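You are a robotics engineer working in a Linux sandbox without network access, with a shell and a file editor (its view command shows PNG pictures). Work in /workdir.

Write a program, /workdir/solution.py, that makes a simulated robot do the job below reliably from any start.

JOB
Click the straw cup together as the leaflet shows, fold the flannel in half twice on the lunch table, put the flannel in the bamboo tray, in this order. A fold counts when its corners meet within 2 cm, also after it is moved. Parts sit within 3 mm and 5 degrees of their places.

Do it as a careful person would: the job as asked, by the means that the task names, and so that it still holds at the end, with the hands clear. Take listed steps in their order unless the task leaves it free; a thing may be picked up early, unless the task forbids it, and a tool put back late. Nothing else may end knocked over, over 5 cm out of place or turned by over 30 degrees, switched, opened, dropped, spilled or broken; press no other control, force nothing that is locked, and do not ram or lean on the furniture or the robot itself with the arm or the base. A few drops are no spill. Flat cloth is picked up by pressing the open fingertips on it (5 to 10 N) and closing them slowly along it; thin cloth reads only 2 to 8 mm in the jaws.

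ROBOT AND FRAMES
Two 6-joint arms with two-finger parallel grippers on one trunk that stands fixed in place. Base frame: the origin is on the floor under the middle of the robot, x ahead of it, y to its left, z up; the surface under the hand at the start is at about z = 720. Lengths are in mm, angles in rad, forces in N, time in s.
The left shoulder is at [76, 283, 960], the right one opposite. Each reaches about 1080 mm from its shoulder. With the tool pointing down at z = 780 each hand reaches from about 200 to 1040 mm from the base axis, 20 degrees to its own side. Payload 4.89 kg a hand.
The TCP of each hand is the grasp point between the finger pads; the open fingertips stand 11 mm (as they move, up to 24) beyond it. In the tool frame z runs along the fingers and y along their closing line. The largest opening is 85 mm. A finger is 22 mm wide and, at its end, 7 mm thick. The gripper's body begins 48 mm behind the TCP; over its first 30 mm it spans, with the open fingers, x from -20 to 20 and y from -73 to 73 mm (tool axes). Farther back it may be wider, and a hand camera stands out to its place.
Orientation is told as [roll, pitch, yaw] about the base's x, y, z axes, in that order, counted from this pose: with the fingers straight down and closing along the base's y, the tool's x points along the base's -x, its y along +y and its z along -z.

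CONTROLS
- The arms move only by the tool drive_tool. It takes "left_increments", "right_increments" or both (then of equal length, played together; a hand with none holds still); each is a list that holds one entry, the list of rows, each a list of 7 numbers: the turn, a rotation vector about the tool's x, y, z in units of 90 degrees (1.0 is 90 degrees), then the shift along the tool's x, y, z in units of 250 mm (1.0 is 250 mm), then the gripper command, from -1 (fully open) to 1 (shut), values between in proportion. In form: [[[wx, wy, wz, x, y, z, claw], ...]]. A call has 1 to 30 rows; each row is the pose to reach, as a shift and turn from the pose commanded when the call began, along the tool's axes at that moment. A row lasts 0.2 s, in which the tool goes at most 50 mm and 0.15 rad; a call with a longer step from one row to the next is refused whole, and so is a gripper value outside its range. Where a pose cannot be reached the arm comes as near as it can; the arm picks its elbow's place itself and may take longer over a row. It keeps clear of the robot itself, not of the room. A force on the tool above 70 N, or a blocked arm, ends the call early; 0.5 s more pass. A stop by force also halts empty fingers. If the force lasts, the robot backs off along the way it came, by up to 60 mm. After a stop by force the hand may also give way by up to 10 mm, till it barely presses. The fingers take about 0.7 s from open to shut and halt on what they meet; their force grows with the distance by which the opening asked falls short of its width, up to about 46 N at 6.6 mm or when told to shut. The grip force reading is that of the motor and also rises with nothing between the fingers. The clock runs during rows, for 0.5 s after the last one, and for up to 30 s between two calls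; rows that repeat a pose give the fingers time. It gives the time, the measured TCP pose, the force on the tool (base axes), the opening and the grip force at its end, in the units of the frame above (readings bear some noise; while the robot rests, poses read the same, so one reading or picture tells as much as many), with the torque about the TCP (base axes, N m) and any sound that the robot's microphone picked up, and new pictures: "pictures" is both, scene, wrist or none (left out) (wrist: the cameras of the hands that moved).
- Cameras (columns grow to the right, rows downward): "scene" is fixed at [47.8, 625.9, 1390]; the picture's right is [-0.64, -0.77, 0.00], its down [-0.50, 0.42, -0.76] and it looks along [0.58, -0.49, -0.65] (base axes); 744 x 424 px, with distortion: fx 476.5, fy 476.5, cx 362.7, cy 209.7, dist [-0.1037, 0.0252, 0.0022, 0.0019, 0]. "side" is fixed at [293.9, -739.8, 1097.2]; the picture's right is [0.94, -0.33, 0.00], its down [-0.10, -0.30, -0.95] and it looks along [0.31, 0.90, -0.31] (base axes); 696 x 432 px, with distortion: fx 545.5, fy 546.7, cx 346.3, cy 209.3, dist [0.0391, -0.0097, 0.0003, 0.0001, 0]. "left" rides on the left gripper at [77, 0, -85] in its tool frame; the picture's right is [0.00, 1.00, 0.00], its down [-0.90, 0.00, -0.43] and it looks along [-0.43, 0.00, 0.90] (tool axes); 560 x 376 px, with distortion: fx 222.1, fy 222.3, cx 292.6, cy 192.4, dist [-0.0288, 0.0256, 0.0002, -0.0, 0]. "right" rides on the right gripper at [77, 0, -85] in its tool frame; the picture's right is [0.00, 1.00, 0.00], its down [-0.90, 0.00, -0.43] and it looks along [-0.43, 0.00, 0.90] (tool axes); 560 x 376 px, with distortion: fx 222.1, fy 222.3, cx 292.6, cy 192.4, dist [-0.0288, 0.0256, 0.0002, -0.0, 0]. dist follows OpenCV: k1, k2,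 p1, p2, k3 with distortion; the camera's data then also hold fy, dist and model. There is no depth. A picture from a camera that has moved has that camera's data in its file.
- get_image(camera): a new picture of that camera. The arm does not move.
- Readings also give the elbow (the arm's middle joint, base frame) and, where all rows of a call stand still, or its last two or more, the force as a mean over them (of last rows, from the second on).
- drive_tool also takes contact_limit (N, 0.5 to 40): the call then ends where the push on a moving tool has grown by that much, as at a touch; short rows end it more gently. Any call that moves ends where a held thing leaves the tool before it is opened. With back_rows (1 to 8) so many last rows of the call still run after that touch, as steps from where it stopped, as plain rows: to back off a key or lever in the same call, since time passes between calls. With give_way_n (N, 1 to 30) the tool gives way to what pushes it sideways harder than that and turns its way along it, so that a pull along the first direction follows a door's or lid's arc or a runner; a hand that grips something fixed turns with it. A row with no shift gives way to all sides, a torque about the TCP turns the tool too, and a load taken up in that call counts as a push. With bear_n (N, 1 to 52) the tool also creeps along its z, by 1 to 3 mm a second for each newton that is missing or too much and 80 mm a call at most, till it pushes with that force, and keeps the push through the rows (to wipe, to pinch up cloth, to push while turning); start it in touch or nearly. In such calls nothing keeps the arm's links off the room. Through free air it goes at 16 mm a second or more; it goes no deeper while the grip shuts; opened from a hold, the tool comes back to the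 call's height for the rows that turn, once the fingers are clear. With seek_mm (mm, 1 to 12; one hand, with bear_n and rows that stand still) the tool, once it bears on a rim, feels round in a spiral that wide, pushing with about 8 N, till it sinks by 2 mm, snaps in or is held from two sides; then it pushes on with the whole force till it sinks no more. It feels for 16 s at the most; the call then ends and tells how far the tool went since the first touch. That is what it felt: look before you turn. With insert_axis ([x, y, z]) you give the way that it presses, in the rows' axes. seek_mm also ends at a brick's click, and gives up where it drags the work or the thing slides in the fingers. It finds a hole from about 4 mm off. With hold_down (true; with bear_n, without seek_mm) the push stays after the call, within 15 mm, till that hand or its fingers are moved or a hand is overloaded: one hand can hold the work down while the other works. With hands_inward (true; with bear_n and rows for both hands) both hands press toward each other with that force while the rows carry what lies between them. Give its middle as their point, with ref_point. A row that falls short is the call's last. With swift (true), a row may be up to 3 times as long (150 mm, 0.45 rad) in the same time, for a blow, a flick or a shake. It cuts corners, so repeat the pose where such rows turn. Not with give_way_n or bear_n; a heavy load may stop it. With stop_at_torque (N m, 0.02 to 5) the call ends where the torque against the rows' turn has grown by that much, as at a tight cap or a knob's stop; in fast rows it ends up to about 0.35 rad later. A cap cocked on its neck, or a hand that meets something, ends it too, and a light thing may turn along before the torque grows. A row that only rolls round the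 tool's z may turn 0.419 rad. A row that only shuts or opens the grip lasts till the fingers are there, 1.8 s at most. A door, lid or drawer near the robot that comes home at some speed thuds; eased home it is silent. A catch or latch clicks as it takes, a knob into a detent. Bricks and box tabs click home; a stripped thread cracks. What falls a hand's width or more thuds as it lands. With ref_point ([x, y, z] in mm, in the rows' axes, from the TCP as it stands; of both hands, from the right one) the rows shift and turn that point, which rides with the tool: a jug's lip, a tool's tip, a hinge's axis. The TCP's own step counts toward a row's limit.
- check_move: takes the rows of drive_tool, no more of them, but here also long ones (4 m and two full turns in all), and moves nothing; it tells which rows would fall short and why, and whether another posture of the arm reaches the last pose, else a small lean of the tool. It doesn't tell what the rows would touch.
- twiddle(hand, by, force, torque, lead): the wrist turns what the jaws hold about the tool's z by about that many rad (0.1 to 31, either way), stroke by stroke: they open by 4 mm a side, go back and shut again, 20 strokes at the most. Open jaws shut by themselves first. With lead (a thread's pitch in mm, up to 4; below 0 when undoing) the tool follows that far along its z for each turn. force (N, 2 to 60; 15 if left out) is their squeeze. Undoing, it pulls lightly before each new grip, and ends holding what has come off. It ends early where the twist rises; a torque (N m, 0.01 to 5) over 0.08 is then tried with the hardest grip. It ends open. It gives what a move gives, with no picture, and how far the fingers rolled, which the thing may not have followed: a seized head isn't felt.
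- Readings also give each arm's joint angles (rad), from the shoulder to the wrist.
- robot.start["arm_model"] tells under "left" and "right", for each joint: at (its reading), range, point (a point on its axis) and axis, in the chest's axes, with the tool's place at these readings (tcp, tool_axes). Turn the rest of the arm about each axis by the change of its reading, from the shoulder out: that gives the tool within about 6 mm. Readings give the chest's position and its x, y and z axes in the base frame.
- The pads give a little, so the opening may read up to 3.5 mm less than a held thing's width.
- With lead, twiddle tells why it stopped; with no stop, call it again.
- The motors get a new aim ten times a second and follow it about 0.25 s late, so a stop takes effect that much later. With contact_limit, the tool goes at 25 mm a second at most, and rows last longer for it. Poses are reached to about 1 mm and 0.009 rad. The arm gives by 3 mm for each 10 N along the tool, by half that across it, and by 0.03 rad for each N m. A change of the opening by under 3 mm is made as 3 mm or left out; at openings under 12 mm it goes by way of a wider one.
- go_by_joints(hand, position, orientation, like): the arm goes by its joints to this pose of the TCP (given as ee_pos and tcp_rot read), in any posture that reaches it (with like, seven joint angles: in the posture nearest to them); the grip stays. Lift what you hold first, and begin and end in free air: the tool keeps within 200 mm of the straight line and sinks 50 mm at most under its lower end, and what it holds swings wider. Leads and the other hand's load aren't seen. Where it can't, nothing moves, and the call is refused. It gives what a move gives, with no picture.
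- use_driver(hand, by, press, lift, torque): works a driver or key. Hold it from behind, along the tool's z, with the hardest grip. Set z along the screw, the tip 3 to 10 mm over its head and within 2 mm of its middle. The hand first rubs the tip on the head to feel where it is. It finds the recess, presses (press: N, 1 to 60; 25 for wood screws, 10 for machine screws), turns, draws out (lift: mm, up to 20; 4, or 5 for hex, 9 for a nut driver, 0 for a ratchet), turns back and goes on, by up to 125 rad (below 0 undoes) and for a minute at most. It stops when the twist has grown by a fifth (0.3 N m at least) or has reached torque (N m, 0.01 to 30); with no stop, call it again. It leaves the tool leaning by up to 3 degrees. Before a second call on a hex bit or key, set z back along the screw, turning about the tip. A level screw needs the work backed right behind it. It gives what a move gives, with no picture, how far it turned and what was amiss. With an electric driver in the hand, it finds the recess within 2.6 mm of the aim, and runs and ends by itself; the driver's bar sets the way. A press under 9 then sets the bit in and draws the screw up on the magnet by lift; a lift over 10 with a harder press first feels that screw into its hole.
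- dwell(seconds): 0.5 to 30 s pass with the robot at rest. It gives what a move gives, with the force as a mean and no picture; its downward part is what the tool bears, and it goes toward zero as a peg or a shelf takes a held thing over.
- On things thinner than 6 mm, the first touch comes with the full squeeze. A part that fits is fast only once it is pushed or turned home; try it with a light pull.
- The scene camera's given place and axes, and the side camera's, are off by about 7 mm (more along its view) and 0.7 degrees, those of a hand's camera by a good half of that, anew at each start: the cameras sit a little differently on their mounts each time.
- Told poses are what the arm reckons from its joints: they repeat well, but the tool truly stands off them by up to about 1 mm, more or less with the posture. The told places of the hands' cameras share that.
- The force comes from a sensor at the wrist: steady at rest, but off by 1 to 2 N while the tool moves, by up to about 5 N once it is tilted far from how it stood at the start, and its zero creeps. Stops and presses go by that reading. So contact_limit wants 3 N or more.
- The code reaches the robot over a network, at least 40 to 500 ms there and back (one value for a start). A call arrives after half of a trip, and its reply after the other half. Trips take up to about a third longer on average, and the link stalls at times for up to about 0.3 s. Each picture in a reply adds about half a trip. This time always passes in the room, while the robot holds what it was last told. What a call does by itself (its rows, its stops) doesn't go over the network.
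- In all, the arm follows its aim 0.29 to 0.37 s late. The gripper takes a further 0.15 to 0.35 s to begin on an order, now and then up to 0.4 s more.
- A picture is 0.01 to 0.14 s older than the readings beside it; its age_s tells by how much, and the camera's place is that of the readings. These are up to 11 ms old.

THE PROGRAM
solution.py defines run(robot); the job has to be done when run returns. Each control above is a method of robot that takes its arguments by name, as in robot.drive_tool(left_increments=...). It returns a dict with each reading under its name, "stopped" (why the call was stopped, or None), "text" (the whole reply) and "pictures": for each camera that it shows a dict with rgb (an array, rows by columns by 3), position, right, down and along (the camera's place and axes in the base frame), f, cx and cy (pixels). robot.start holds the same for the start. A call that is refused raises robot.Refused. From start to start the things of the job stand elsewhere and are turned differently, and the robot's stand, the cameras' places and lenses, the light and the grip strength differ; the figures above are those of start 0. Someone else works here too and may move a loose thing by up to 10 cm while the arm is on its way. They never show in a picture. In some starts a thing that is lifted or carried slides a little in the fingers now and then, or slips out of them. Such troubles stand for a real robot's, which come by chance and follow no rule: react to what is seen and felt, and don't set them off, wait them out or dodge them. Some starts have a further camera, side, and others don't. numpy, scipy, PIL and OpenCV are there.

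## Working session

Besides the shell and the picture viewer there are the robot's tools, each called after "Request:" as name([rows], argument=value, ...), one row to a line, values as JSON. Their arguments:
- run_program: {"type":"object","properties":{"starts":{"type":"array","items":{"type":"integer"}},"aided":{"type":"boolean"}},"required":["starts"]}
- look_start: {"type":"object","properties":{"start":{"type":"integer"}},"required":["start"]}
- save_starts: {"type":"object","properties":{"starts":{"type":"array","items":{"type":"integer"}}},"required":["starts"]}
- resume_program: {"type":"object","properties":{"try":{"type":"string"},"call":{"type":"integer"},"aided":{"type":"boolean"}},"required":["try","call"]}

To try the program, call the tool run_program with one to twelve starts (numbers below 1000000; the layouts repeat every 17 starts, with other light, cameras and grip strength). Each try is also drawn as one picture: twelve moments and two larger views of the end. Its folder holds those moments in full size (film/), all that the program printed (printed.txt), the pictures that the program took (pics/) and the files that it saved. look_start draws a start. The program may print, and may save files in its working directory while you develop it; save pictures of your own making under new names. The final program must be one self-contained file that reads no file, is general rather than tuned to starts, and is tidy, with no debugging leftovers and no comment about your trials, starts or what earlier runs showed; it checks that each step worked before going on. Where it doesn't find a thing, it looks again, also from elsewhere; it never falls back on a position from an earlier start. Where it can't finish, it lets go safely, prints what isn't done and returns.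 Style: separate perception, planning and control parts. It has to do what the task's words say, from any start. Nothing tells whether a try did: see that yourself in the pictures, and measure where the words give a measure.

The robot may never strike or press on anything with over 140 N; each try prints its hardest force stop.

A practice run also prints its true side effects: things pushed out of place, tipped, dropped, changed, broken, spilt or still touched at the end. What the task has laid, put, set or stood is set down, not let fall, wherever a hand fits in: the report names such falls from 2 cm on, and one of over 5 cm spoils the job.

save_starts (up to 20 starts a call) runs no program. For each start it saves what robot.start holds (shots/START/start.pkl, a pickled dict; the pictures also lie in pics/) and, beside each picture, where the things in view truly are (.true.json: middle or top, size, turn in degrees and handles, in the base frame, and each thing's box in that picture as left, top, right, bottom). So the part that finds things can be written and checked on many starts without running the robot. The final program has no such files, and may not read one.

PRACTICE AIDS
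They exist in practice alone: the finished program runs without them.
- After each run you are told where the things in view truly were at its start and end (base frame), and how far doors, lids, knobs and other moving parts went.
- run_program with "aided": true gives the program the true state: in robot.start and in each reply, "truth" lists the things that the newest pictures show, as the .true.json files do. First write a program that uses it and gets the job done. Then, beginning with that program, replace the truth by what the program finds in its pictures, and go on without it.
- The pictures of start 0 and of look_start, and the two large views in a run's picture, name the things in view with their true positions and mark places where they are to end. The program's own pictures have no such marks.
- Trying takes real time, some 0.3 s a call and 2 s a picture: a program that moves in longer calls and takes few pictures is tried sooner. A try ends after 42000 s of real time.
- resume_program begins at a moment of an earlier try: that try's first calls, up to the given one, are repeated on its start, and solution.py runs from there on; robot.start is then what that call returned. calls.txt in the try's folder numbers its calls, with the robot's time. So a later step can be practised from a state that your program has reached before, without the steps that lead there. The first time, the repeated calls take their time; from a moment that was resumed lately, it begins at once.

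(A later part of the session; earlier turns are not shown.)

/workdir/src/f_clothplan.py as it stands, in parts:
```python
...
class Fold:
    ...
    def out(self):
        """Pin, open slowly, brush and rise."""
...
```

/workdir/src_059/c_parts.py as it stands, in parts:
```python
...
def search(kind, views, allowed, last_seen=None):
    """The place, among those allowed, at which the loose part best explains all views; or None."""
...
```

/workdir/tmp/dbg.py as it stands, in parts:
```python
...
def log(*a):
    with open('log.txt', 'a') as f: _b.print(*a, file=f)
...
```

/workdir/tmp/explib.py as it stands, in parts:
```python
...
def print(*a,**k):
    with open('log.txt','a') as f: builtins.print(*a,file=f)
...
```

Request:
run_program(starts=[479,480,481,482,483,484,485,486,487,488,489,490], aided=true)

```text
start 479: the program ran to its end; ended at 380 s after 115 calls; force stops 0; side effects: none; picture: runs/062_start479/film.png
truly, at the start (base frame, mm): two-handled cup holder middle [764.0, -62.0, 756.0], turned -139.0 degrees; white cup liner middle [761.0, -222.0, 773.0], turned -95.0 degrees; purple name band middle [750.0, -317.0, 735.0], turned -95.0 degrees; blue straw middle [752.0, -395.0, 790.0], turned -95.0 degrees; yellow cup lid middle [671.0, -218.0, 742.0], turned -95.0 degrees; pink mouthpiece middle [659.0, -302.0, 743.0], turned -95.0 degrees; green straw cover middle [658.0, -372.0, 762.0], turned -95.0 degrees; flannel middle [695.0, 145.0, 738.0], its own corners [[599.0, 157.0, 723.0], [682.0, 83.0, 723.0], [871.0, 176.0, 723.0], [661.0, 251.0, 725.0]], 38% lying open; lunch table top [850.0, 50.0, 720.0], turned 180.0 degrees; cloth tray top [612.0, 354.0, 725.0], turned -65.0 degrees; cup parts board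 middle [710.0, -296.0, 742.0], turned -95.0 degrees; bamboo tray middle [612.0, 354.0, 729.0], turned -65.0 degrees
truly, at the end (base frame, mm): two-handled cup holder middle [545.0, -478.0, 756.0], turned -90.0 degrees; white cup liner middle [761.0, -222.0, 773.0], turned -95.0 degrees; purple name band middle [750.0, -317.0, 735.0], turned -95.0 degrees; blue straw middle [752.0, -395.0, 790.0], turned -95.0 degrees; yellow cup lid middle [671.0, -218.0, 742.0], turned -95.0 degrees; pink mouthpiece middle [659.0, -302.0, 743.0], turned -95.0 degrees; green straw cover middle [658.0, -372.0, 762.0], turned -95.0 degrees; flannel middle [611.0, 356.0, 740.0], its own corners [[643.0, 445.0, 728.0], [651.0, 446.0, 750.0], [634.0, 447.0, 739.0], [643.0, 443.0, 736.0]], 26% lying open; lunch table top [850.0, 50.0, 720.0], turned 180.0 degrees; cloth tray top [612.0, 354.0, 725.0], turned -65.0 degrees; bamboo tray middle [612.0, 354.0, 729.0], turned -65.0 degrees; cup parts board middle [710.0, -296.0, 742.0], turned -95.0 degrees

start 480: the program ran to its end; ended at 428 s after 119 calls; force stops 0; side effects: none; picture: runs/062_start480/film.png
truly, at the start (base frame, mm): two-handled cup holder middle [733.0, -114.0, 756.0], turned 162.0 degrees; white cup liner middle [740.0, -267.0, 773.0], turned -90.0 degrees; purple name band middle [737.0, -363.0, 735.0], turned -90.0 degrees; blue straw middle [745.0, -440.0, 790.0], turned -90.0 degrees; yellow cup lid middle [650.0, -270.0, 742.0], turned -90.0 degrees; pink mouthpiece middle [586.0, -273.0, 728.0], turned -20.0 degrees; green straw cover middle [650.0, -425.0, 762.0], turned -90.0 degrees; flannel middle [695.0, 95.0, 738.0], its own corners [[599.0, 107.0, 723.0],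 [682.0, 33.0, 723.0], [871.0, 126.0, 723.0], [661.0, 201.0, 725.0]], 38% lying open; lunch table top [850.0, 0.0, 720.0], turned 180.0 degrees; cloth tray top [611.0, 342.0, 725.0], turned -60.0 degrees; bamboo tray middle [611.0, 342.0, 729.0], turned -60.0 degrees; cup parts board middle [695.0, -345.0, 742.0], turned -90.0 degrees
truly, at the end (base frame, mm): two-handled cup holder middle [546.0, -521.0, 756.0], turned 90.0 degrees; white cup liner middle [740.0, -267.0, 773.0], turned -90.0 degrees; purple name band middle [737.0, -363.0, 735.0], turned -90.0 degrees; blue straw middle [745.0, -440.0, 790.0], turned -90.0 degrees; yellow cup lid middle [650.0, -270.0, 742.0], turned -90.0 degrees; pink mouthpiece middle [586.0, -273.0, 728.0], turned -20.0 degrees; green straw cover middle [650.0, -425.0, 762.0], turned -90.0 degrees; flannel middle [614.0, 343.0, 740.0], its own corners [[621.0, 438.0, 728.0], [624.0, 440.0, 741.0], [625.0, 436.0, 734.0], [637.0, 421.0, 737.0]], 26% lying open; lunch table top [850.0, 0.0, 720.0], turned 180.0 degrees; cloth tray top [611.0, 342.0, 725.0], turned -60.0 degrees; bamboo tray middle [611.0, 342.0, 729.0], turned -60.0 degrees; cup parts board middle [695.0, -345.0, 742.0], turned -90.0 degrees

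start 481: the program ran to its end; ended at 334 s after 97 calls; force stops 0; side effects: none; picture: runs/062_start481/film.png
truly, at the start (base frame, mm): two-handled cup holder middle [703.0, -32.0, 756.0], turned 85.0 degrees; white cup liner middle [746.0, -168.0, 773.0], turned -94.0 degrees; purple name band middle [736.0, -263.0, 735.0], turned -94.0 degrees; blue straw middle [739.0, -341.0, 790.0], turned -94.0 degrees; yellow cup lid middle [656.0, -165.0, 742.0], turned -94.0 degrees; pink mouthpiece middle [645.0, -249.0, 743.0], turned -94.0 degrees; green straw cover middle [645.0, -319.0, 762.0], turned -94.0 degrees; flannel middle [696.0, 194.0, 739.0], its own corners [[600.0, 207.0, 723.0], [682.0, 133.0, 723.0], [871.0, 224.0, 723.0], [663.0, 288.0, 757.0]], 36% lying open; lunch table top [850.0, 100.0, 720.0], turned 180.0 degrees; cloth tray top [705.0, 381.0, 725.0], turned -86.0 degrees; bamboo tray middle [705.0, 381.0, 729.0], turned -86.0 degrees; cup parts board middle [696.0, -243.0, 742.0], turned -94.0 degrees; straw cup leaflet middle [1005.0, 68.0, 853.0], turned -102.0 degrees
truly, at the end (base frame, mm): two-handled cup holder middle [546.0, -423.0, 756.0], turned 90.0 degrees; white cup liner middle [746.0, -168.0, 773.0], turned -94.0 degrees; purple name band middle [736.0, -263.0, 735.0], turned -94.0 degrees; blue straw middle [739.0, -341.0, 790.0], turned -94.0 degrees; yellow cup lid middle [656.0, -165.0, 742.0], turned -94.0 degrees; pink mouthpiece middle [645.0, -249.0, 743.0], turned -94.0 degrees; green straw cover middle [645.0, -319.0, 762.0], turned -94.0 degrees; flannel middle [701.0, 379.0, 740.0], its own corners [[752.0, 461.0, 728.0], [758.0, 458.0, 744.0], [725.0, 455.0, 740.0], [752.0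, 462.0, 740.0]], 25% lying open; lunch table top [850.0, 100.0, 720.0], turned 180.0 degrees; cloth tray top [705.0, 381.0, 725.0], turned -86.0 degrees; bamboo tray middle [705.0, 381.0, 729.0], turned -86.0 degrees; cup parts board middle [696.0, -243.0, 742.0], turned -94.0 degrees; straw cup leaflet middle [1005.0, 68.0, 853.0], turned -102.0 degrees

start 482: the program ran to its end; ended at 404 s after 113 calls; force stops 0; side effects: none; picture: runs/062_start482/film.png
truly, at the start (base frame, mm): two-handled cup holder middle [713.0, -18.0, 756.0], turned 83.0 degrees; white cup liner middle [745.0, -168.0, 773.0], turned -84.0 degrees; purple name band middle [751.0, -263.0, 735.0], turned -84.0 degrees; blue straw middle [767.0, -339.0, 790.0], turned -84.0 degrees; yellow cup lid middle [656.0, -179.0, 742.0], turned -84.0 degrees; pink mouthpiece middle [577.0, -191.0, 728.0], turned -60.0 degrees; green straw cover middle [671.0, -334.0, 762.0], turned -84.0 degrees; flannel middle [695.0, 195.0, 738.0], its own corners [[599.0, 207.0, 723.0], [682.0, 133.0, 723.0], [871.0, 226.0, 723.0], [665.0, 300.0, 724.0]], 37% lying open; lunch table top [850.0, 100.0, 720.0], turned 180.0 degrees; cloth tray top [651.0, 406.0, 725.0], turned -83.0 degrees; bamboo tray middle [651.0, 406.0, 729.0], turned -83.0 degrees; cup parts board middle [708.0, -250.0, 742.0], turned -84.0 degrees
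truly, at the end (base frame, mm): two-handled cup holder middle [547.0, -431.0, 756.0], turned 90.0 degrees; white cup liner middle [745.0, -168.0, 773.0], turned -84.0 degrees; purple name band middle [751.0, -263.0, 735.0], turned -84.0 degrees; blue straw middle [767.0, -339.0, 790.0], turned -84.0 degrees; yellow cup lid middle [656.0, -179.0, 742.0], turned -84.0 degrees; pink mouthpiece middle [577.0, -191.0, 728.0], turned -60.0 degrees; green straw cover middle [671.0, -334.0, 762.0], turned -84.0 degrees; flannel middle [647.0, 403.0, 740.0], its own corners [[704.0, 479.0, 728.0], [708.0, 478.0, 751.0], [704.0, 485.0, 740.0], [709.0, 478.0, 735.0]], 25% lying open; lunch table top [850.0, 100.0, 720.0], turned 180.0 degrees; cloth tray top [651.0, 406.0, 725.0], turned -83.0 degrees; bamboo tray middle [651.0, 406.0, 729.0], turned -83.0 degrees; cup parts board middle [708.0, -250.0, 742.0], turned -84.0 degrees; straw cup leaflet middle [1029.0, 120.0, 853.0], turned -104.0 degrees

start 483: the program ran to its end; ended at 419 s after 125 calls; force stops 0; side effects: none; picture: runs/062_start483/film.png
truly, at the start (base frame, mm): two-handled cup holder middle [690.0, -163.0, 756.0], turned 174.0 degrees; white cup liner middle [690.0, -317.0, 773.0], turned -90.0 degrees; purple name band middle [731.0, -418.0, 734.0], turned -90.0 degrees; blue straw middle [695.0, -490.0, 790.0], turned -90.0 degrees; yellow cup lid middle [600.0, -320.0, 742.0], turned -90.0 degrees; pink mouthpiece middle [755.0, -325.0, 728.0], turned -67.0 degrees; green straw cover middle [600.0, -475.0, 762.0], turned -90.0 degrees; flannel middle [646.0, 38.0, 741.0], its own corners [[523.0, 43.0, 729.0], [632.0, -13.0, 723.0], [795.0, 11.0, 724.0], [627.0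, 156.0, 728.0]], 34% lying open; lunch table top [800.0, -50.0, 720.0], turned 180.0 degrees; cloth tray top [647.0, 211.0, 725.0], turned -79.0 degrees; cup parts board middle [645.0, -395.0, 742.0], turned -90.0 degrees; bamboo tray middle [647.0, 211.0, 729.0], turned -79.0 degrees
truly, at the end (base frame, mm): two-handled cup holder middle [497.0, -573.0, 756.0], turned 90.0 degrees; white cup liner middle [693.0, -326.0, 773.0], turned -89.0 degrees; purple name band middle [731.0, -418.0, 734.0], turned -90.0 degrees; blue straw middle [695.0, -490.0, 790.0], turned -90.0 degrees; yellow cup lid middle [600.0, -320.0, 742.0], turned -90.0 degrees; pink mouthpiece middle [755.0, -325.0, 728.0], turned -67.0 degrees; green straw cover middle [600.0, -475.0, 762.0], turned -90.0 degrees; flannel middle [650.0, 205.0, 740.0], its own corners [[698.0, 277.0, 734.0], [698.0, 294.0, 735.0], [705.0, 284.0, 745.0], [703.0, 283.0, 728.0]], 26% lying open; lunch table top [800.0, -50.0, 720.0], turned 180.0 degrees; cloth tray top [647.0, 211.0, 725.0], turned -79.0 degrees; bamboo tray middle [647.0, 211.0, 729.0], turned -79.0 degrees; cup parts board middle [645.0, -395.0, 742.0], turned -90.0 degrees; straw cup leaflet middle [975.0, -120.0, 853.0], turned -103.0 degrees

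start 484: the program ran to its end; ended at 377 s after 114 calls; force stops 0; side effects: none; picture: runs/062_start484/film.png
truly, at the start (base frame, mm): two-handled cup holder middle [749.0, 29.0, 756.0], turned -30.0 degrees; white cup liner middle [738.0, -119.0, 773.0], turned -91.0 degrees; purple name band middle [734.0, -215.0, 735.0], turned -91.0 degrees; blue straw middle [742.0, -292.0, 790.0], turned -91.0 degrees; yellow cup lid middle [648.0, -121.0, 742.0], turned -91.0 degrees; pink mouthpiece middle [642.0, -206.0, 743.0], turned -91.0 degrees; green straw cover middle [647.0, -276.0, 762.0], turned -91.0 degrees; flannel middle [696.0, 244.0, 739.0], its own corners [[599.0, 256.0, 723.0], [682.0, 183.0, 723.0], [871.0, 275.0, 723.0], [661.0, 351.0, 725.0]], 38% lying open; lunch table top [850.0, 150.0, 720.0], turned 180.0 degrees; cloth tray top [711.0, 452.0, 725.0], turned -101.0 degrees; cup parts board middle [693.0, -196.0, 742.0], turned -91.0 degrees; bamboo tray middle [711.0, 452.0, 729.0], turned -101.0 degrees
truly, at the end (base frame, mm): two-handled cup holder middle [546.0, -371.0, 756.0], turned -90.0 degrees; white cup liner middle [738.0, -119.0, 773.0], turned -91.0 degrees; purple name band middle [734.0, -215.0, 735.0], turned -91.0 degrees; blue straw middle [742.0, -292.0, 790.0], turned -91.0 degrees; yellow cup lid middle [648.0, -121.0, 742.0], turned -91.0 degrees; pink mouthpiece middle [642.0, -206.0, 743.0], turned -91.0 degrees; green straw cover middle [647.0, -276.0, 762.0], turned -91.0 degrees; flannel middle [708.0, 443.0, 740.0], its own corners [[657.0, 520.0, 728.0], [660.0, 527.0, 747.0], [654.0, 523.0, 739.0], [656.0, 522.0, 734.0]], 26% lying open; lunch table top [850.0, 150.0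, 720.0], turned 180.0 degrees; cloth tray top [711.0, 452.0, 725.0], turned -101.0 degrees; bamboo tray middle [711.0, 452.0, 729.0], turned -101.0 degrees; cup parts board middle [693.0, -196.0, 742.0], turned -91.0 degrees; straw cup leaflet middle [1020.0, 261.0, 853.0], turned -108.0 degrees

start 485: the program ran to its end; ended at 382 s after 114 calls; force stops 0; side effects: none; picture: runs/062_start485/film.png
truly, at the start (base frame, mm): two-handled cup holder middle [707.0, -201.0, 756.0], turned -3.0 degrees; white cup liner middle [687.0, -318.0, 773.0], turned -92.0 degrees; purple name band middle [681.0, -414.0, 735.0], turned -92.0 degrees; blue straw middle [686.0, -491.0, 790.0], turned -92.0 degrees; yellow cup lid middle [597.0, -318.0, 742.0], turned -92.0 degrees; pink mouthpiece middle [589.0, -402.0, 743.0], turned -92.0 degrees; green straw cover middle [592.0, -472.0, 762.0], turned -92.0 degrees; flannel middle [645.0, 45.0, 738.0], its own corners [[549.0, 57.0, 723.0], [632.0, -17.0, 723.0], [821.0, 77.0, 723.0], [611.0, 152.0, 725.0]], 38% lying open; lunch table top [800.0, -50.0, 720.0], turned -180.0 degrees; cloth tray top [546.0, 285.0, 725.0], turned -93.0 degrees; bamboo tray middle [546.0, 285.0, 729.0], turned -93.0 degrees; cup parts board middle [640.0, -394.0, 742.0], turned -92.0 degrees; straw cup leaflet middle [978.0, 37.0, 853.0], turned -90.0 degrees
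truly, at the end (base frame, mm): two-handled cup holder middle [496.0, -574.0, 756.0], turned -90.0 degrees; white cup liner middle [687.0, -318.0, 773.0], turned -92.0 degrees; purple name band middle [681.0, -414.0, 735.0], turned -92.0 degrees; blue straw middle [686.0, -491.0, 790.0], turned -92.0 degrees; yellow cup lid middle [597.0, -318.0, 742.0], turned -92.0 degrees; pink mouthpiece middle [589.0, -402.0, 743.0], turned -92.0 degrees; green straw cover middle [592.0, -472.0, 762.0], turned -92.0 degrees; flannel middle [543.0, 280.0, 740.0], its own corners [[611.0, 347.0, 728.0], [606.0, 352.0, 749.0], [613.0, 346.0, 742.0], [609.0, 351.0, 733.0]], 26% lying open; lunch table top [800.0, -50.0, 720.0], turned -180.0 degrees; cloth tray top [546.0, 285.0, 725.0], turned -93.0 degrees; bamboo tray middle [546.0, 285.0, 729.0], turned -93.0 degrees; cup parts board middle [640.0, -394.0, 742.0], turned -92.0 degrees

start 486: the program ran to its end; ended at 367 s after 102 calls; force stops 0; side effects: none; picture: runs/062_start486/film.png
truly, at the start (base frame, mm): two-handled cup holder middle [752.0, -77.0, 756.0], turned -5.0 degrees; white cup liner middle [800.0, -220.0, 769.0], turned 107.0 degrees; purple name band middle [737.0, -313.0, 735.0], turned -90.0 degrees; blue straw middle [745.0, -390.0, 790.0], turned -90.0 degrees; yellow cup lid middle [650.0, -220.0, 742.0], turned -90.0 degrees; pink mouthpiece middle [645.0, -305.0, 743.0], turned -90.0 degrees; green straw cover middle [650.0, -375.0, 762.0], turned -90.0 degrees; flannel middle [695.0, 145.0, 739.0], its own corners [[599.0, 156.0, 723.0], [682.0, 83.0, 723.0], [870.0, 173.0, 723.0], [658.0, 243.0, 744.0]], 37% lying open; lunch table top [850.0, 50.0, 720.0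], turned 180.0 degrees; cloth tray top [637.0, 355.0, 725.0], turned -103.0 degrees; cup parts board middle [695.0, -295.0, 742.0], turned -90.0 degrees; bamboo tray middle [637.0, 355.0, 729.0], turned -103.0 degrees
truly, at the end (base frame, mm): two-handled cup holder middle [545.0, -476.0, 756.0], turned -90.0 degrees; white cup liner middle [800.0, -220.0, 769.0], turned 107.0 degrees; purple name band middle [737.0, -313.0, 735.0], turned -90.0 degrees; blue straw middle [745.0, -390.0, 790.0], turned -90.0 degrees; yellow cup lid middle [650.0, -220.0, 742.0], turned -90.0 degrees; pink mouthpiece middle [645.0, -305.0, 743.0], turned -90.0 degrees; green straw cover middle [650.0, -375.0, 762.0], turned -90.0 degrees; flannel middle [643.0, 351.0, 741.0], its own corners [[598.0, 431.0, 728.0], [596.0, 439.0, 747.0], [586.0, 428.0, 739.0], [598.0, 434.0, 736.0]], 26% lying open; lunch table top [850.0, 50.0, 720.0], turned 180.0 degrees; cloth tray top [637.0, 355.0, 725.0], turned -103.0 degrees; bamboo tray middle [637.0, 355.0, 729.0], turned -103.0 degrees; cup parts board middle [695.0, -295.0, 742.0], turned -90.0 degrees; straw cup leaflet middle [1033.0, 112.0, 853.0], turned -80.0 degrees

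start 487: the program ran to its end; ended at 343 s after 97 calls; force stops 0; side effects: none; picture: runs/062_start487/film.png
truly, at the start (base frame, mm): two-handled cup holder middle [714.0, -121.0, 756.0], turned 93.0 degrees; white cup liner middle [740.0, -267.0, 773.0], turned -90.0 degrees; purple name band middle [737.0, -363.0, 735.0], turned -90.0 degrees; blue straw middle [745.0, -440.0, 790.0], turned -90.0 degrees; yellow cup lid middle [650.0, -270.0, 742.0], turned -90.0 degrees; pink mouthpiece middle [645.0, -355.0, 743.0], turned -90.0 degrees; green straw cover middle [650.0, -425.0, 762.0], turned -90.0 degrees; flannel middle [695.0, 95.0, 738.0], its own corners [[599.0, 107.0, 723.0], [682.0, 33.0, 723.0], [871.0, 126.0, 723.0], [661.0, 201.0, 725.0]], 38% lying open; lunch table top [850.0, 0.0, 720.0], turned 180.0 degrees; cloth tray top [718.0, 350.0, 725.0], turned -112.0 degrees; cup parts board middle [695.0, -345.0, 742.0], turned -90.0 degrees; bamboo tray middle [718.0, 350.0, 729.0], turned -112.0 degrees
truly, at the end (base frame, mm): two-handled cup holder middle [545.0, -520.0, 756.0], turned 90.0 degrees; white cup liner middle [740.0, -267.0, 773.0], turned -90.0 degrees; purple name band middle [737.0, -363.0, 735.0], turned -90.0 degrees; blue straw middle [745.0, -440.0, 790.0], turned -90.0 degrees; yellow cup lid middle [650.0, -270.0, 742.0], turned -90.0 degrees; pink mouthpiece middle [645.0, -355.0, 743.0], turned -90.0 degrees; green straw cover middle [650.0, -425.0, 762.0], turned -90.0 degrees; flannel middle [717.0, 347.0, 741.0], its own corners [[677.0, 430.0, 728.0], [681.0, 441.0, 748.0], [662.0, 424.0, 739.0], [674.0, 430.0, 733.0]], 25% lying open; lunch table top [850.0, 0.0, 720.0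], turned 180.0 degrees; cloth tray top [718.0, 350.0, 725.0], turned -112.0 degrees; bamboo tray middle [718.0, 350.0, 729.0], turned -112.0 degrees; cup parts board middle [695.0, -345.0, 742.0], turned -90.0 degrees; straw cup leaflet middle [1015.0, -1.0, 853.0], turned -80.0 degrees

start 488: the program ran to its end; ended at 418 s after 121 calls; force stops 0; side effects: none; picture: runs/062_start488/film.png
truly, at the start (base frame, mm): two-handled cup holder middle [682.0, 9.0, 756.0], turned -168.0 degrees; white cup liner middle [690.0, -117.0, 773.0], turned -90.0 degrees; purple name band middle [687.0, -213.0, 735.0], turned -90.0 degrees; blue straw middle [695.0, -290.0, 790.0], turned -90.0 degrees; yellow cup lid middle [600.0, -120.0, 742.0], turned -90.0 degrees; pink mouthpiece middle [595.0, -205.0, 743.0], turned -90.0 degrees; green straw cover middle [600.0, -275.0, 762.0], turned -90.0 degrees; flannel middle [645.0, 245.0, 740.0], its own corners [[550.0, 258.0, 723.0], [632.0, 183.0, 723.0], [820.0, 278.0, 723.0], [613.0, 352.0, 741.0]], 37% lying open; lunch table top [800.0, 150.0, 720.0], turned 180.0 degrees; cloth tray top [576.0, 444.0, 725.0], turned -111.0 degrees; cup parts board middle [645.0, -195.0, 742.0], turned -90.0 degrees; bamboo tray middle [576.0, 444.0, 729.0], turned -111.0 degrees
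truly, at the end (base frame, mm): two-handled cup holder middle [498.0, -369.0, 756.0], turned -90.0 degrees; white cup liner middle [690.0, -117.0, 773.0], turned -90.0 degrees; purple name band middle [687.0, -213.0, 735.0], turned -90.0 degrees; blue straw middle [695.0, -290.0, 790.0], turned -90.0 degrees; yellow cup lid middle [600.0, -120.0, 742.0], turned -90.0 degrees; pink mouthpiece middle [595.0, -205.0, 743.0], turned -90.0 degrees; green straw cover middle [600.0, -275.0, 762.0], turned -90.0 degrees; flannel middle [576.0, 444.0, 739.0], its own corners [[530.0, 527.0, 728.0], [534.0, 529.0, 747.0], [540.0, 538.0, 738.0], [530.0, 529.0, 736.0]], 28% lying open; lunch table top [800.0, 150.0, 720.0], turned 180.0 degrees; cloth tray top [576.0, 444.0, 725.0], turned -111.0 degrees; bamboo tray middle [576.0, 444.0, 729.0], turned -111.0 degrees; cup parts board middle [645.0, -195.0, 742.0], turned -90.0 degrees; straw cup leaflet middle [982.0, 232.0, 853.0], turned -81.0 degrees

start 489: the program ran to its end; ended at 334 s after 98 calls; force stops 0; side effects: none; picture: runs/062_start489/film.png
truly, at the start (base frame, mm): two-handled cup holder middle [603.0, -72.0, 756.0], turned 84.0 degrees; white cup liner middle [640.0, -217.0, 773.0], turned -90.0 degrees; purple name band middle [637.0, -313.0, 735.0], turned -90.0 degrees; blue straw middle [645.0, -390.0, 790.0], turned -90.0 degrees; yellow cup lid middle [550.0, -220.0, 742.0], turned -90.0 degrees; pink mouthpiece middle [545.0, -305.0, 743.0], turned -90.0 degrees; green straw cover middle [550.0, -375.0, 762.0], turned -90.0 degrees; flannel middle [595.0, 145.0, 738.0], its own corners [[499.0, 157.0, 723.0], [582.0, 83.0, 723.0], [771.0, 176.0, 723.0], [561.0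, 251.0, 725.0]], 38% lying open; lunch table top [750.0, 50.0, 720.0], turned 180.0 degrees; cloth tray top [535.0, 386.0, 725.0], turned -96.0 degrees; cup parts board middle [595.0, -295.0, 742.0], turned -90.0 degrees; bamboo tray middle [535.0, 386.0, 729.0], turned -96.0 degrees; straw cup leaflet middle [922.0, -15.0, 853.0], turned -89.0 degrees
truly, at the end (base frame, mm): two-handled cup holder middle [448.0, -470.0, 756.0], turned 90.0 degrees; white cup liner middle [640.0, -217.0, 773.0], turned -90.0 degrees; purple name band middle [637.0, -313.0, 735.0], turned -90.0 degrees; blue straw middle [645.0, -390.0, 790.0], turned -90.0 degrees; yellow cup lid middle [550.0, -220.0, 742.0], turned -90.0 degrees; pink mouthpiece middle [545.0, -305.0, 743.0], turned -90.0 degrees; green straw cover middle [550.0, -375.0, 762.0], turned -90.0 degrees; flannel middle [532.0, 388.0, 741.0], its own corners [[597.0, 452.0, 728.0], [612.0, 453.0, 749.0], [598.0, 456.0, 739.0], [598.0, 454.0, 734.0]], 25% lying open; lunch table top [750.0, 50.0, 720.0], turned 180.0 degrees; cloth tray top [535.0, 386.0, 725.0], turned -96.0 degrees; bamboo tray middle [535.0, 386.0, 729.0], turned -96.0 degrees; cup parts board middle [595.0, -295.0, 742.0], turned -90.0 degrees

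start 490: the program ran to its end; ended at 369 s after 104 calls; force stops 0; side effects: none; picture: runs/062_start490/film.png
truly, at the start (base frame, mm): two-handled cup holder middle [623.0, -137.0, 756.0], turned 17.0 degrees; white cup liner middle [640.0, -267.0, 773.0], turned -90.0 degrees; purple name band middle [637.0, -363.0, 735.0], turned -90.0 degrees; blue straw middle [645.0, -440.0, 790.0], turned -90.0 degrees; yellow cup lid middle [550.0, -270.0, 742.0], turned -90.0 degrees; pink mouthpiece middle [699.0, -269.0, 728.0], turned -23.0 degrees; green straw cover middle [550.0, -425.0, 762.0], turned -90.0 degrees; flannel middle [596.0, 94.0, 739.0], its own corners [[500.0, 107.0, 723.0], [582.0, 33.0, 723.0], [770.0, 128.0, 723.0], [566.0, 199.0, 724.0]], 36% lying open; lunch table top [750.0, 0.0, 720.0], turned 180.0 degrees; cloth tray top [584.0, 306.0, 725.0], turned -105.0 degrees; cup parts board middle [595.0, -345.0, 742.0], turned -90.0 degrees; bamboo tray middle [584.0, 306.0, 729.0], turned -105.0 degrees; straw cup leaflet middle [914.0, 86.0, 853.0], turned -83.0 degrees
truly, at the end (base frame, mm): two-handled cup holder middle [448.0, -521.0, 756.0], turned 89.0 degrees; white cup liner middle [640.0, -267.0, 773.0], turned -90.0 degrees; purple name band middle [637.0, -363.0, 735.0], turned -90.0 degrees; blue straw middle [645.0, -440.0, 790.0], turned -90.0 degrees; yellow cup lid middle [550.0, -270.0, 742.0], turned -90.0 degrees; pink mouthpiece middle [699.0, -269.0, 728.0], turned -23.0 degrees; green straw cover middle [550.0, -425.0, 762.0], turned -90.0 degrees; flannel middle [579.0, 298.0, 741.0], its own corners [[538.0, 381.0, 728.0], [537.0, 386.0, 746.0], [521.0, 379.0, 737.0], [539.0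, 378.0, 734.0]], 25% lying open; lunch table top [750.0, 0.0, 720.0], turned 180.0 degrees; cloth tray top [584.0, 306.0, 725.0], turned -105.0 degrees; bamboo tray middle [584.0, 306.0, 729.0], turned -105.0 degrees; cup parts board middle [595.0, -345.0, 742.0], turned -90.0 degrees; straw cup leaflet middle [914.0, 86.0, 853.0], turned -83.0 degrees
```

```bash
cd /workdir; cat > tmp/strk.py <<'EOF'
import sys,glob,re,numpy as np
np.set_printoptions(precision=0,suppress=True,linewidth=200)
for d in sorted(sum((glob.glob(f'/workdir/runs/{p}_start*') for p in sys.argv[1:]),[])):
    L=open(d+'/log.txt').read().split('\n'); st=None; out=[]; idx=None; S={}
    for i,l in enumerate(L):
        if l.startswith('VAR'): out.append(l[l.find('-1'):])
        if l.startswith('>> lies_neatly'): st=int(l.split()[-1])
        if l.startswith('>> put_in_tray'): st=3
        if l.startswith('<< bare'): out.append('w'+l.split()[-1][:-1])
        if l.startswith('>> stroke'): out.append('\n      STROKE F '+' '.join(re.search(r'F(\[.*?\])',x)[1] for x in L[i+3:i+6] if ' r n' in x))
        if l.startswith('!!') or 'neatly  False' in l: out.append(l)
        if l.startswith('   CLOTH seen') and st is not None:
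            C=np.array(eval(re.search(r'\[\[.*?\]\]',l)[0]),float); c=np.array(eval(re.search(r' c (\[.*?\])',l)[1]))
            if st==0: idx=[int(np.argmax((C-C.mean(0))@k)) for k in ([-1,1,0],[1,1,0],[1,-1,0],[-1,-1,0])]; C0=C[idx]
            elif st==1:
                A=C[idx]; u=(A[0]-A[3])[:2]; u/=np.linalg.norm(u); M=np.array([[-u[1],u[0]],u]).T
                out.append(f'FL{(A[1]-A[0])[:2]@M} FR{(A[2]-A[3])[:2]@M} NRmoved{(A[3]-C0[3])[:2]}'); C0=A
            else:
                B=C[idx]; n=B[:,:2].mean(0)-c; a=np.arctan2(n[1],n[0])-np.radians(135)
                D=(B[1:,:2]-B[0,:2])@np.array([[np.cos(a),-np.sin(a)],[np.sin(a),np.cos(a)]])*[-1,1]
                S[st]=f'{D.ravel()} {max(np.hypot(*(p-q)[:2]) for p in B for q in B):.0f}'
        if l.startswith('<< lies_neatly'): st=None
    print(d[-3:],*out,'\n      =>',*S.values())
EOF
python3 tmp/strk.py 062; python3 tmp/f1view.py '062_*' && cp /tmp/a.png tmp/a.png
```

```text
479 -1: (18.0, 36.0)} 6 FL[-3. -3.] FR[11. 48.] NRmoved[ 1. -2.] w19.5 
      STROKE F [-1.5, -0.8, 3.1] [-1.0, 0.8, 1.8] FL[-3. -3.] FR[12. 48.] NRmoved[ 1. -5.] w19.5 
      STROKE F [-1.5, -0.4, 2.4] [-0.8, 1.9, 1.9] FL[-2. -4.] FR[13. 48.] NRmoved[ 2. -2.] w18.0 
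      => [ -1.  -2.   5.  -9. -12.   6.] 23 [-2. -1.  6. -7. -3.  8.] 17
480 -1: (9.0, 42.0)} 3.5 FL[-26.  -1.] FR[ 1. 59.] NRmoved[ 5. -2.] w34.5 
      STROKE F [-0.3, -0.4, 2.0] [-1.0, 1.6, 1.5] FL[-24.   3.] FR[ 4. 51.] NRmoved[ 2. -4.] w24.5 
      STROKE F [0.0, -0.4, 2.1] [-0.5, 1.9, 1.7] FL[-24.   4.] FR[ 5. 43.] NRmoved[ 1. -3.] w18.0 
      => [-26.   5. -14.   4. -10.   6.] 27 [-23.   3.  -4.   2.  -0.   4.] 23
481 -1: (9.0, 42.0)} 6 FL[-6. -0.] FR[ 6. 55.] NRmoved[2. 1.] w17.5 
      => [ -4.   3.  -1. -14. -19.  13.] 32 [  1.   0.   1. -28.  -4.   5.] 33
482 -1: (18.0, 36.0)} 3.5 FL[-6.  2.] FR[13. 47.] NRmoved[2. 0.] w20.5 
      STROKE F [-0.2, -0.9, 2.7] [0.3, 2.0, 2.9] FL[-6.  2.] FR[13. 47.] NRmoved[ 0. -6.] w20.0 
      STROKE F [0.4, -0.8, 2.8] [0.3, 2.3, 2.4] FL[-7.  3.] FR[15. 44.] NRmoved[ 1. -1.] w17.0 
      => [ -4.   4.   3.  -1. -13.   5.] 17 [-2.  5.  6.  1. -2.  4.] 9
483 -1: (18.0, 36.0)} 6 << lies_neatly  False FL[-5. -6.] FR[16. 36.] NRmoved[1. 2.] w17.5 
      => [ -5.  -5.   9.   1. -14.   1.] 23 [-5. -6. 12. -3.  1.  2.] 17
484 -1: (9.0, 42.0)} 3.5 FL[-1. -0.] FR[ 6. 50.] NRmoved[3. 1.] w20.5 
      STROKE F [0.0, 0.1, 2.6] [0.2, 1.7, 2.2] FL[-1. -0.] FR[ 8. 47.] NRmoved[ 1. -6.] w18.5 
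      STROKE F [0.1, -0.3, 2.8] [0.9, 1.5, 2.0] FL[-0.  1.] FR[ 9. 43.] NRmoved[ 0. -1.] w16.0 
      => [  1.   2.   2.   1. -11.   8.] 14 [ 1.  2.  4.  2. -1.  7.] 8
485 -1: (9.0, 42.0)} 6 FL[-2. -7.] FR[ 2. 52.] NRmoved[ 3. -2.] w27.5 
      STROKE F [-0.5, -0.1, 3.3] [-0.2, 2.0, 2.5] FL[-2. -6.] FR[ 3. 42.] NRmoved[ 1. -4.] w18.5 
      STROKE F [-0.9, -0.3, 3.8] [-0.5, 2.3, 3.1] FL[-2. -6.] FR[ 3. 39.] NRmoved[ 0. -1.] w16.0 
      => [ 0. -4. -9.  4. -8. -2.] 12 [ 4. -2. -1.  2.  5. -5.] 9
486 -1: (18.0, 36.0)} 3.5 FL[-3. -2.] FR[13. 44.] NRmoved[1. 2.] w11.0 
      => [ -0.   3.   7.  -8. -11.   9.] 25 [ 1.  3. 11. -6.  4.  7.] 15
487 -1: (18.0, 36.0)} 6 FL[-3.  2.] FR[12. 42.] NRmoved[0. 2.] w10.5 
      => [ -2.   3.   7.  -8. -11.  12.] 26 [  3.  -1.  12. -10.  -0.  12.] 25
488 -1: (9.0, 42.0)} 3.5 FL[-3. -3.] FR[ 1. 52.] NRmoved[2. 0.] w27.0 
      STROKE F [-0.4, -0.7, 3.3] [0.5, 1.7, 2.4] FL[-3. -3.] FR[ 4. 42.] NRmoved[ 1. -5.] w21.5 
      STROKE F [-0.3, -1.1, 2.5] [0.0, 1.4, 2.0] FL[-3. -2.] FR[ 4. 35.] NRmoved[ 0. -1.] w17.0 
      => [-0.  1. -8. 11. -8.  4.] 14 [ 1.  2. -6. 14. -3.  3.] 15
489 -1: (9.0, 42.0)} 6 FL[-2.  4.] FR[ 4. 51.] NRmoved[2. 1.] w17.0 
      => [ -1.   5.  -0.   5. -11.  18.] 21 [ 2.  1.  4.  1.  1. 15.] 15
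490 -1: (18.0, 36.0)} 3.5 FL[-7. -5.] FR[17. 49.] NRmoved[ 2. -1.] w16.5 
      => [-5. -4. 13. -8. -7.  1.] 22 [-2. -3. 16. -7.  2.  5.] 18
```

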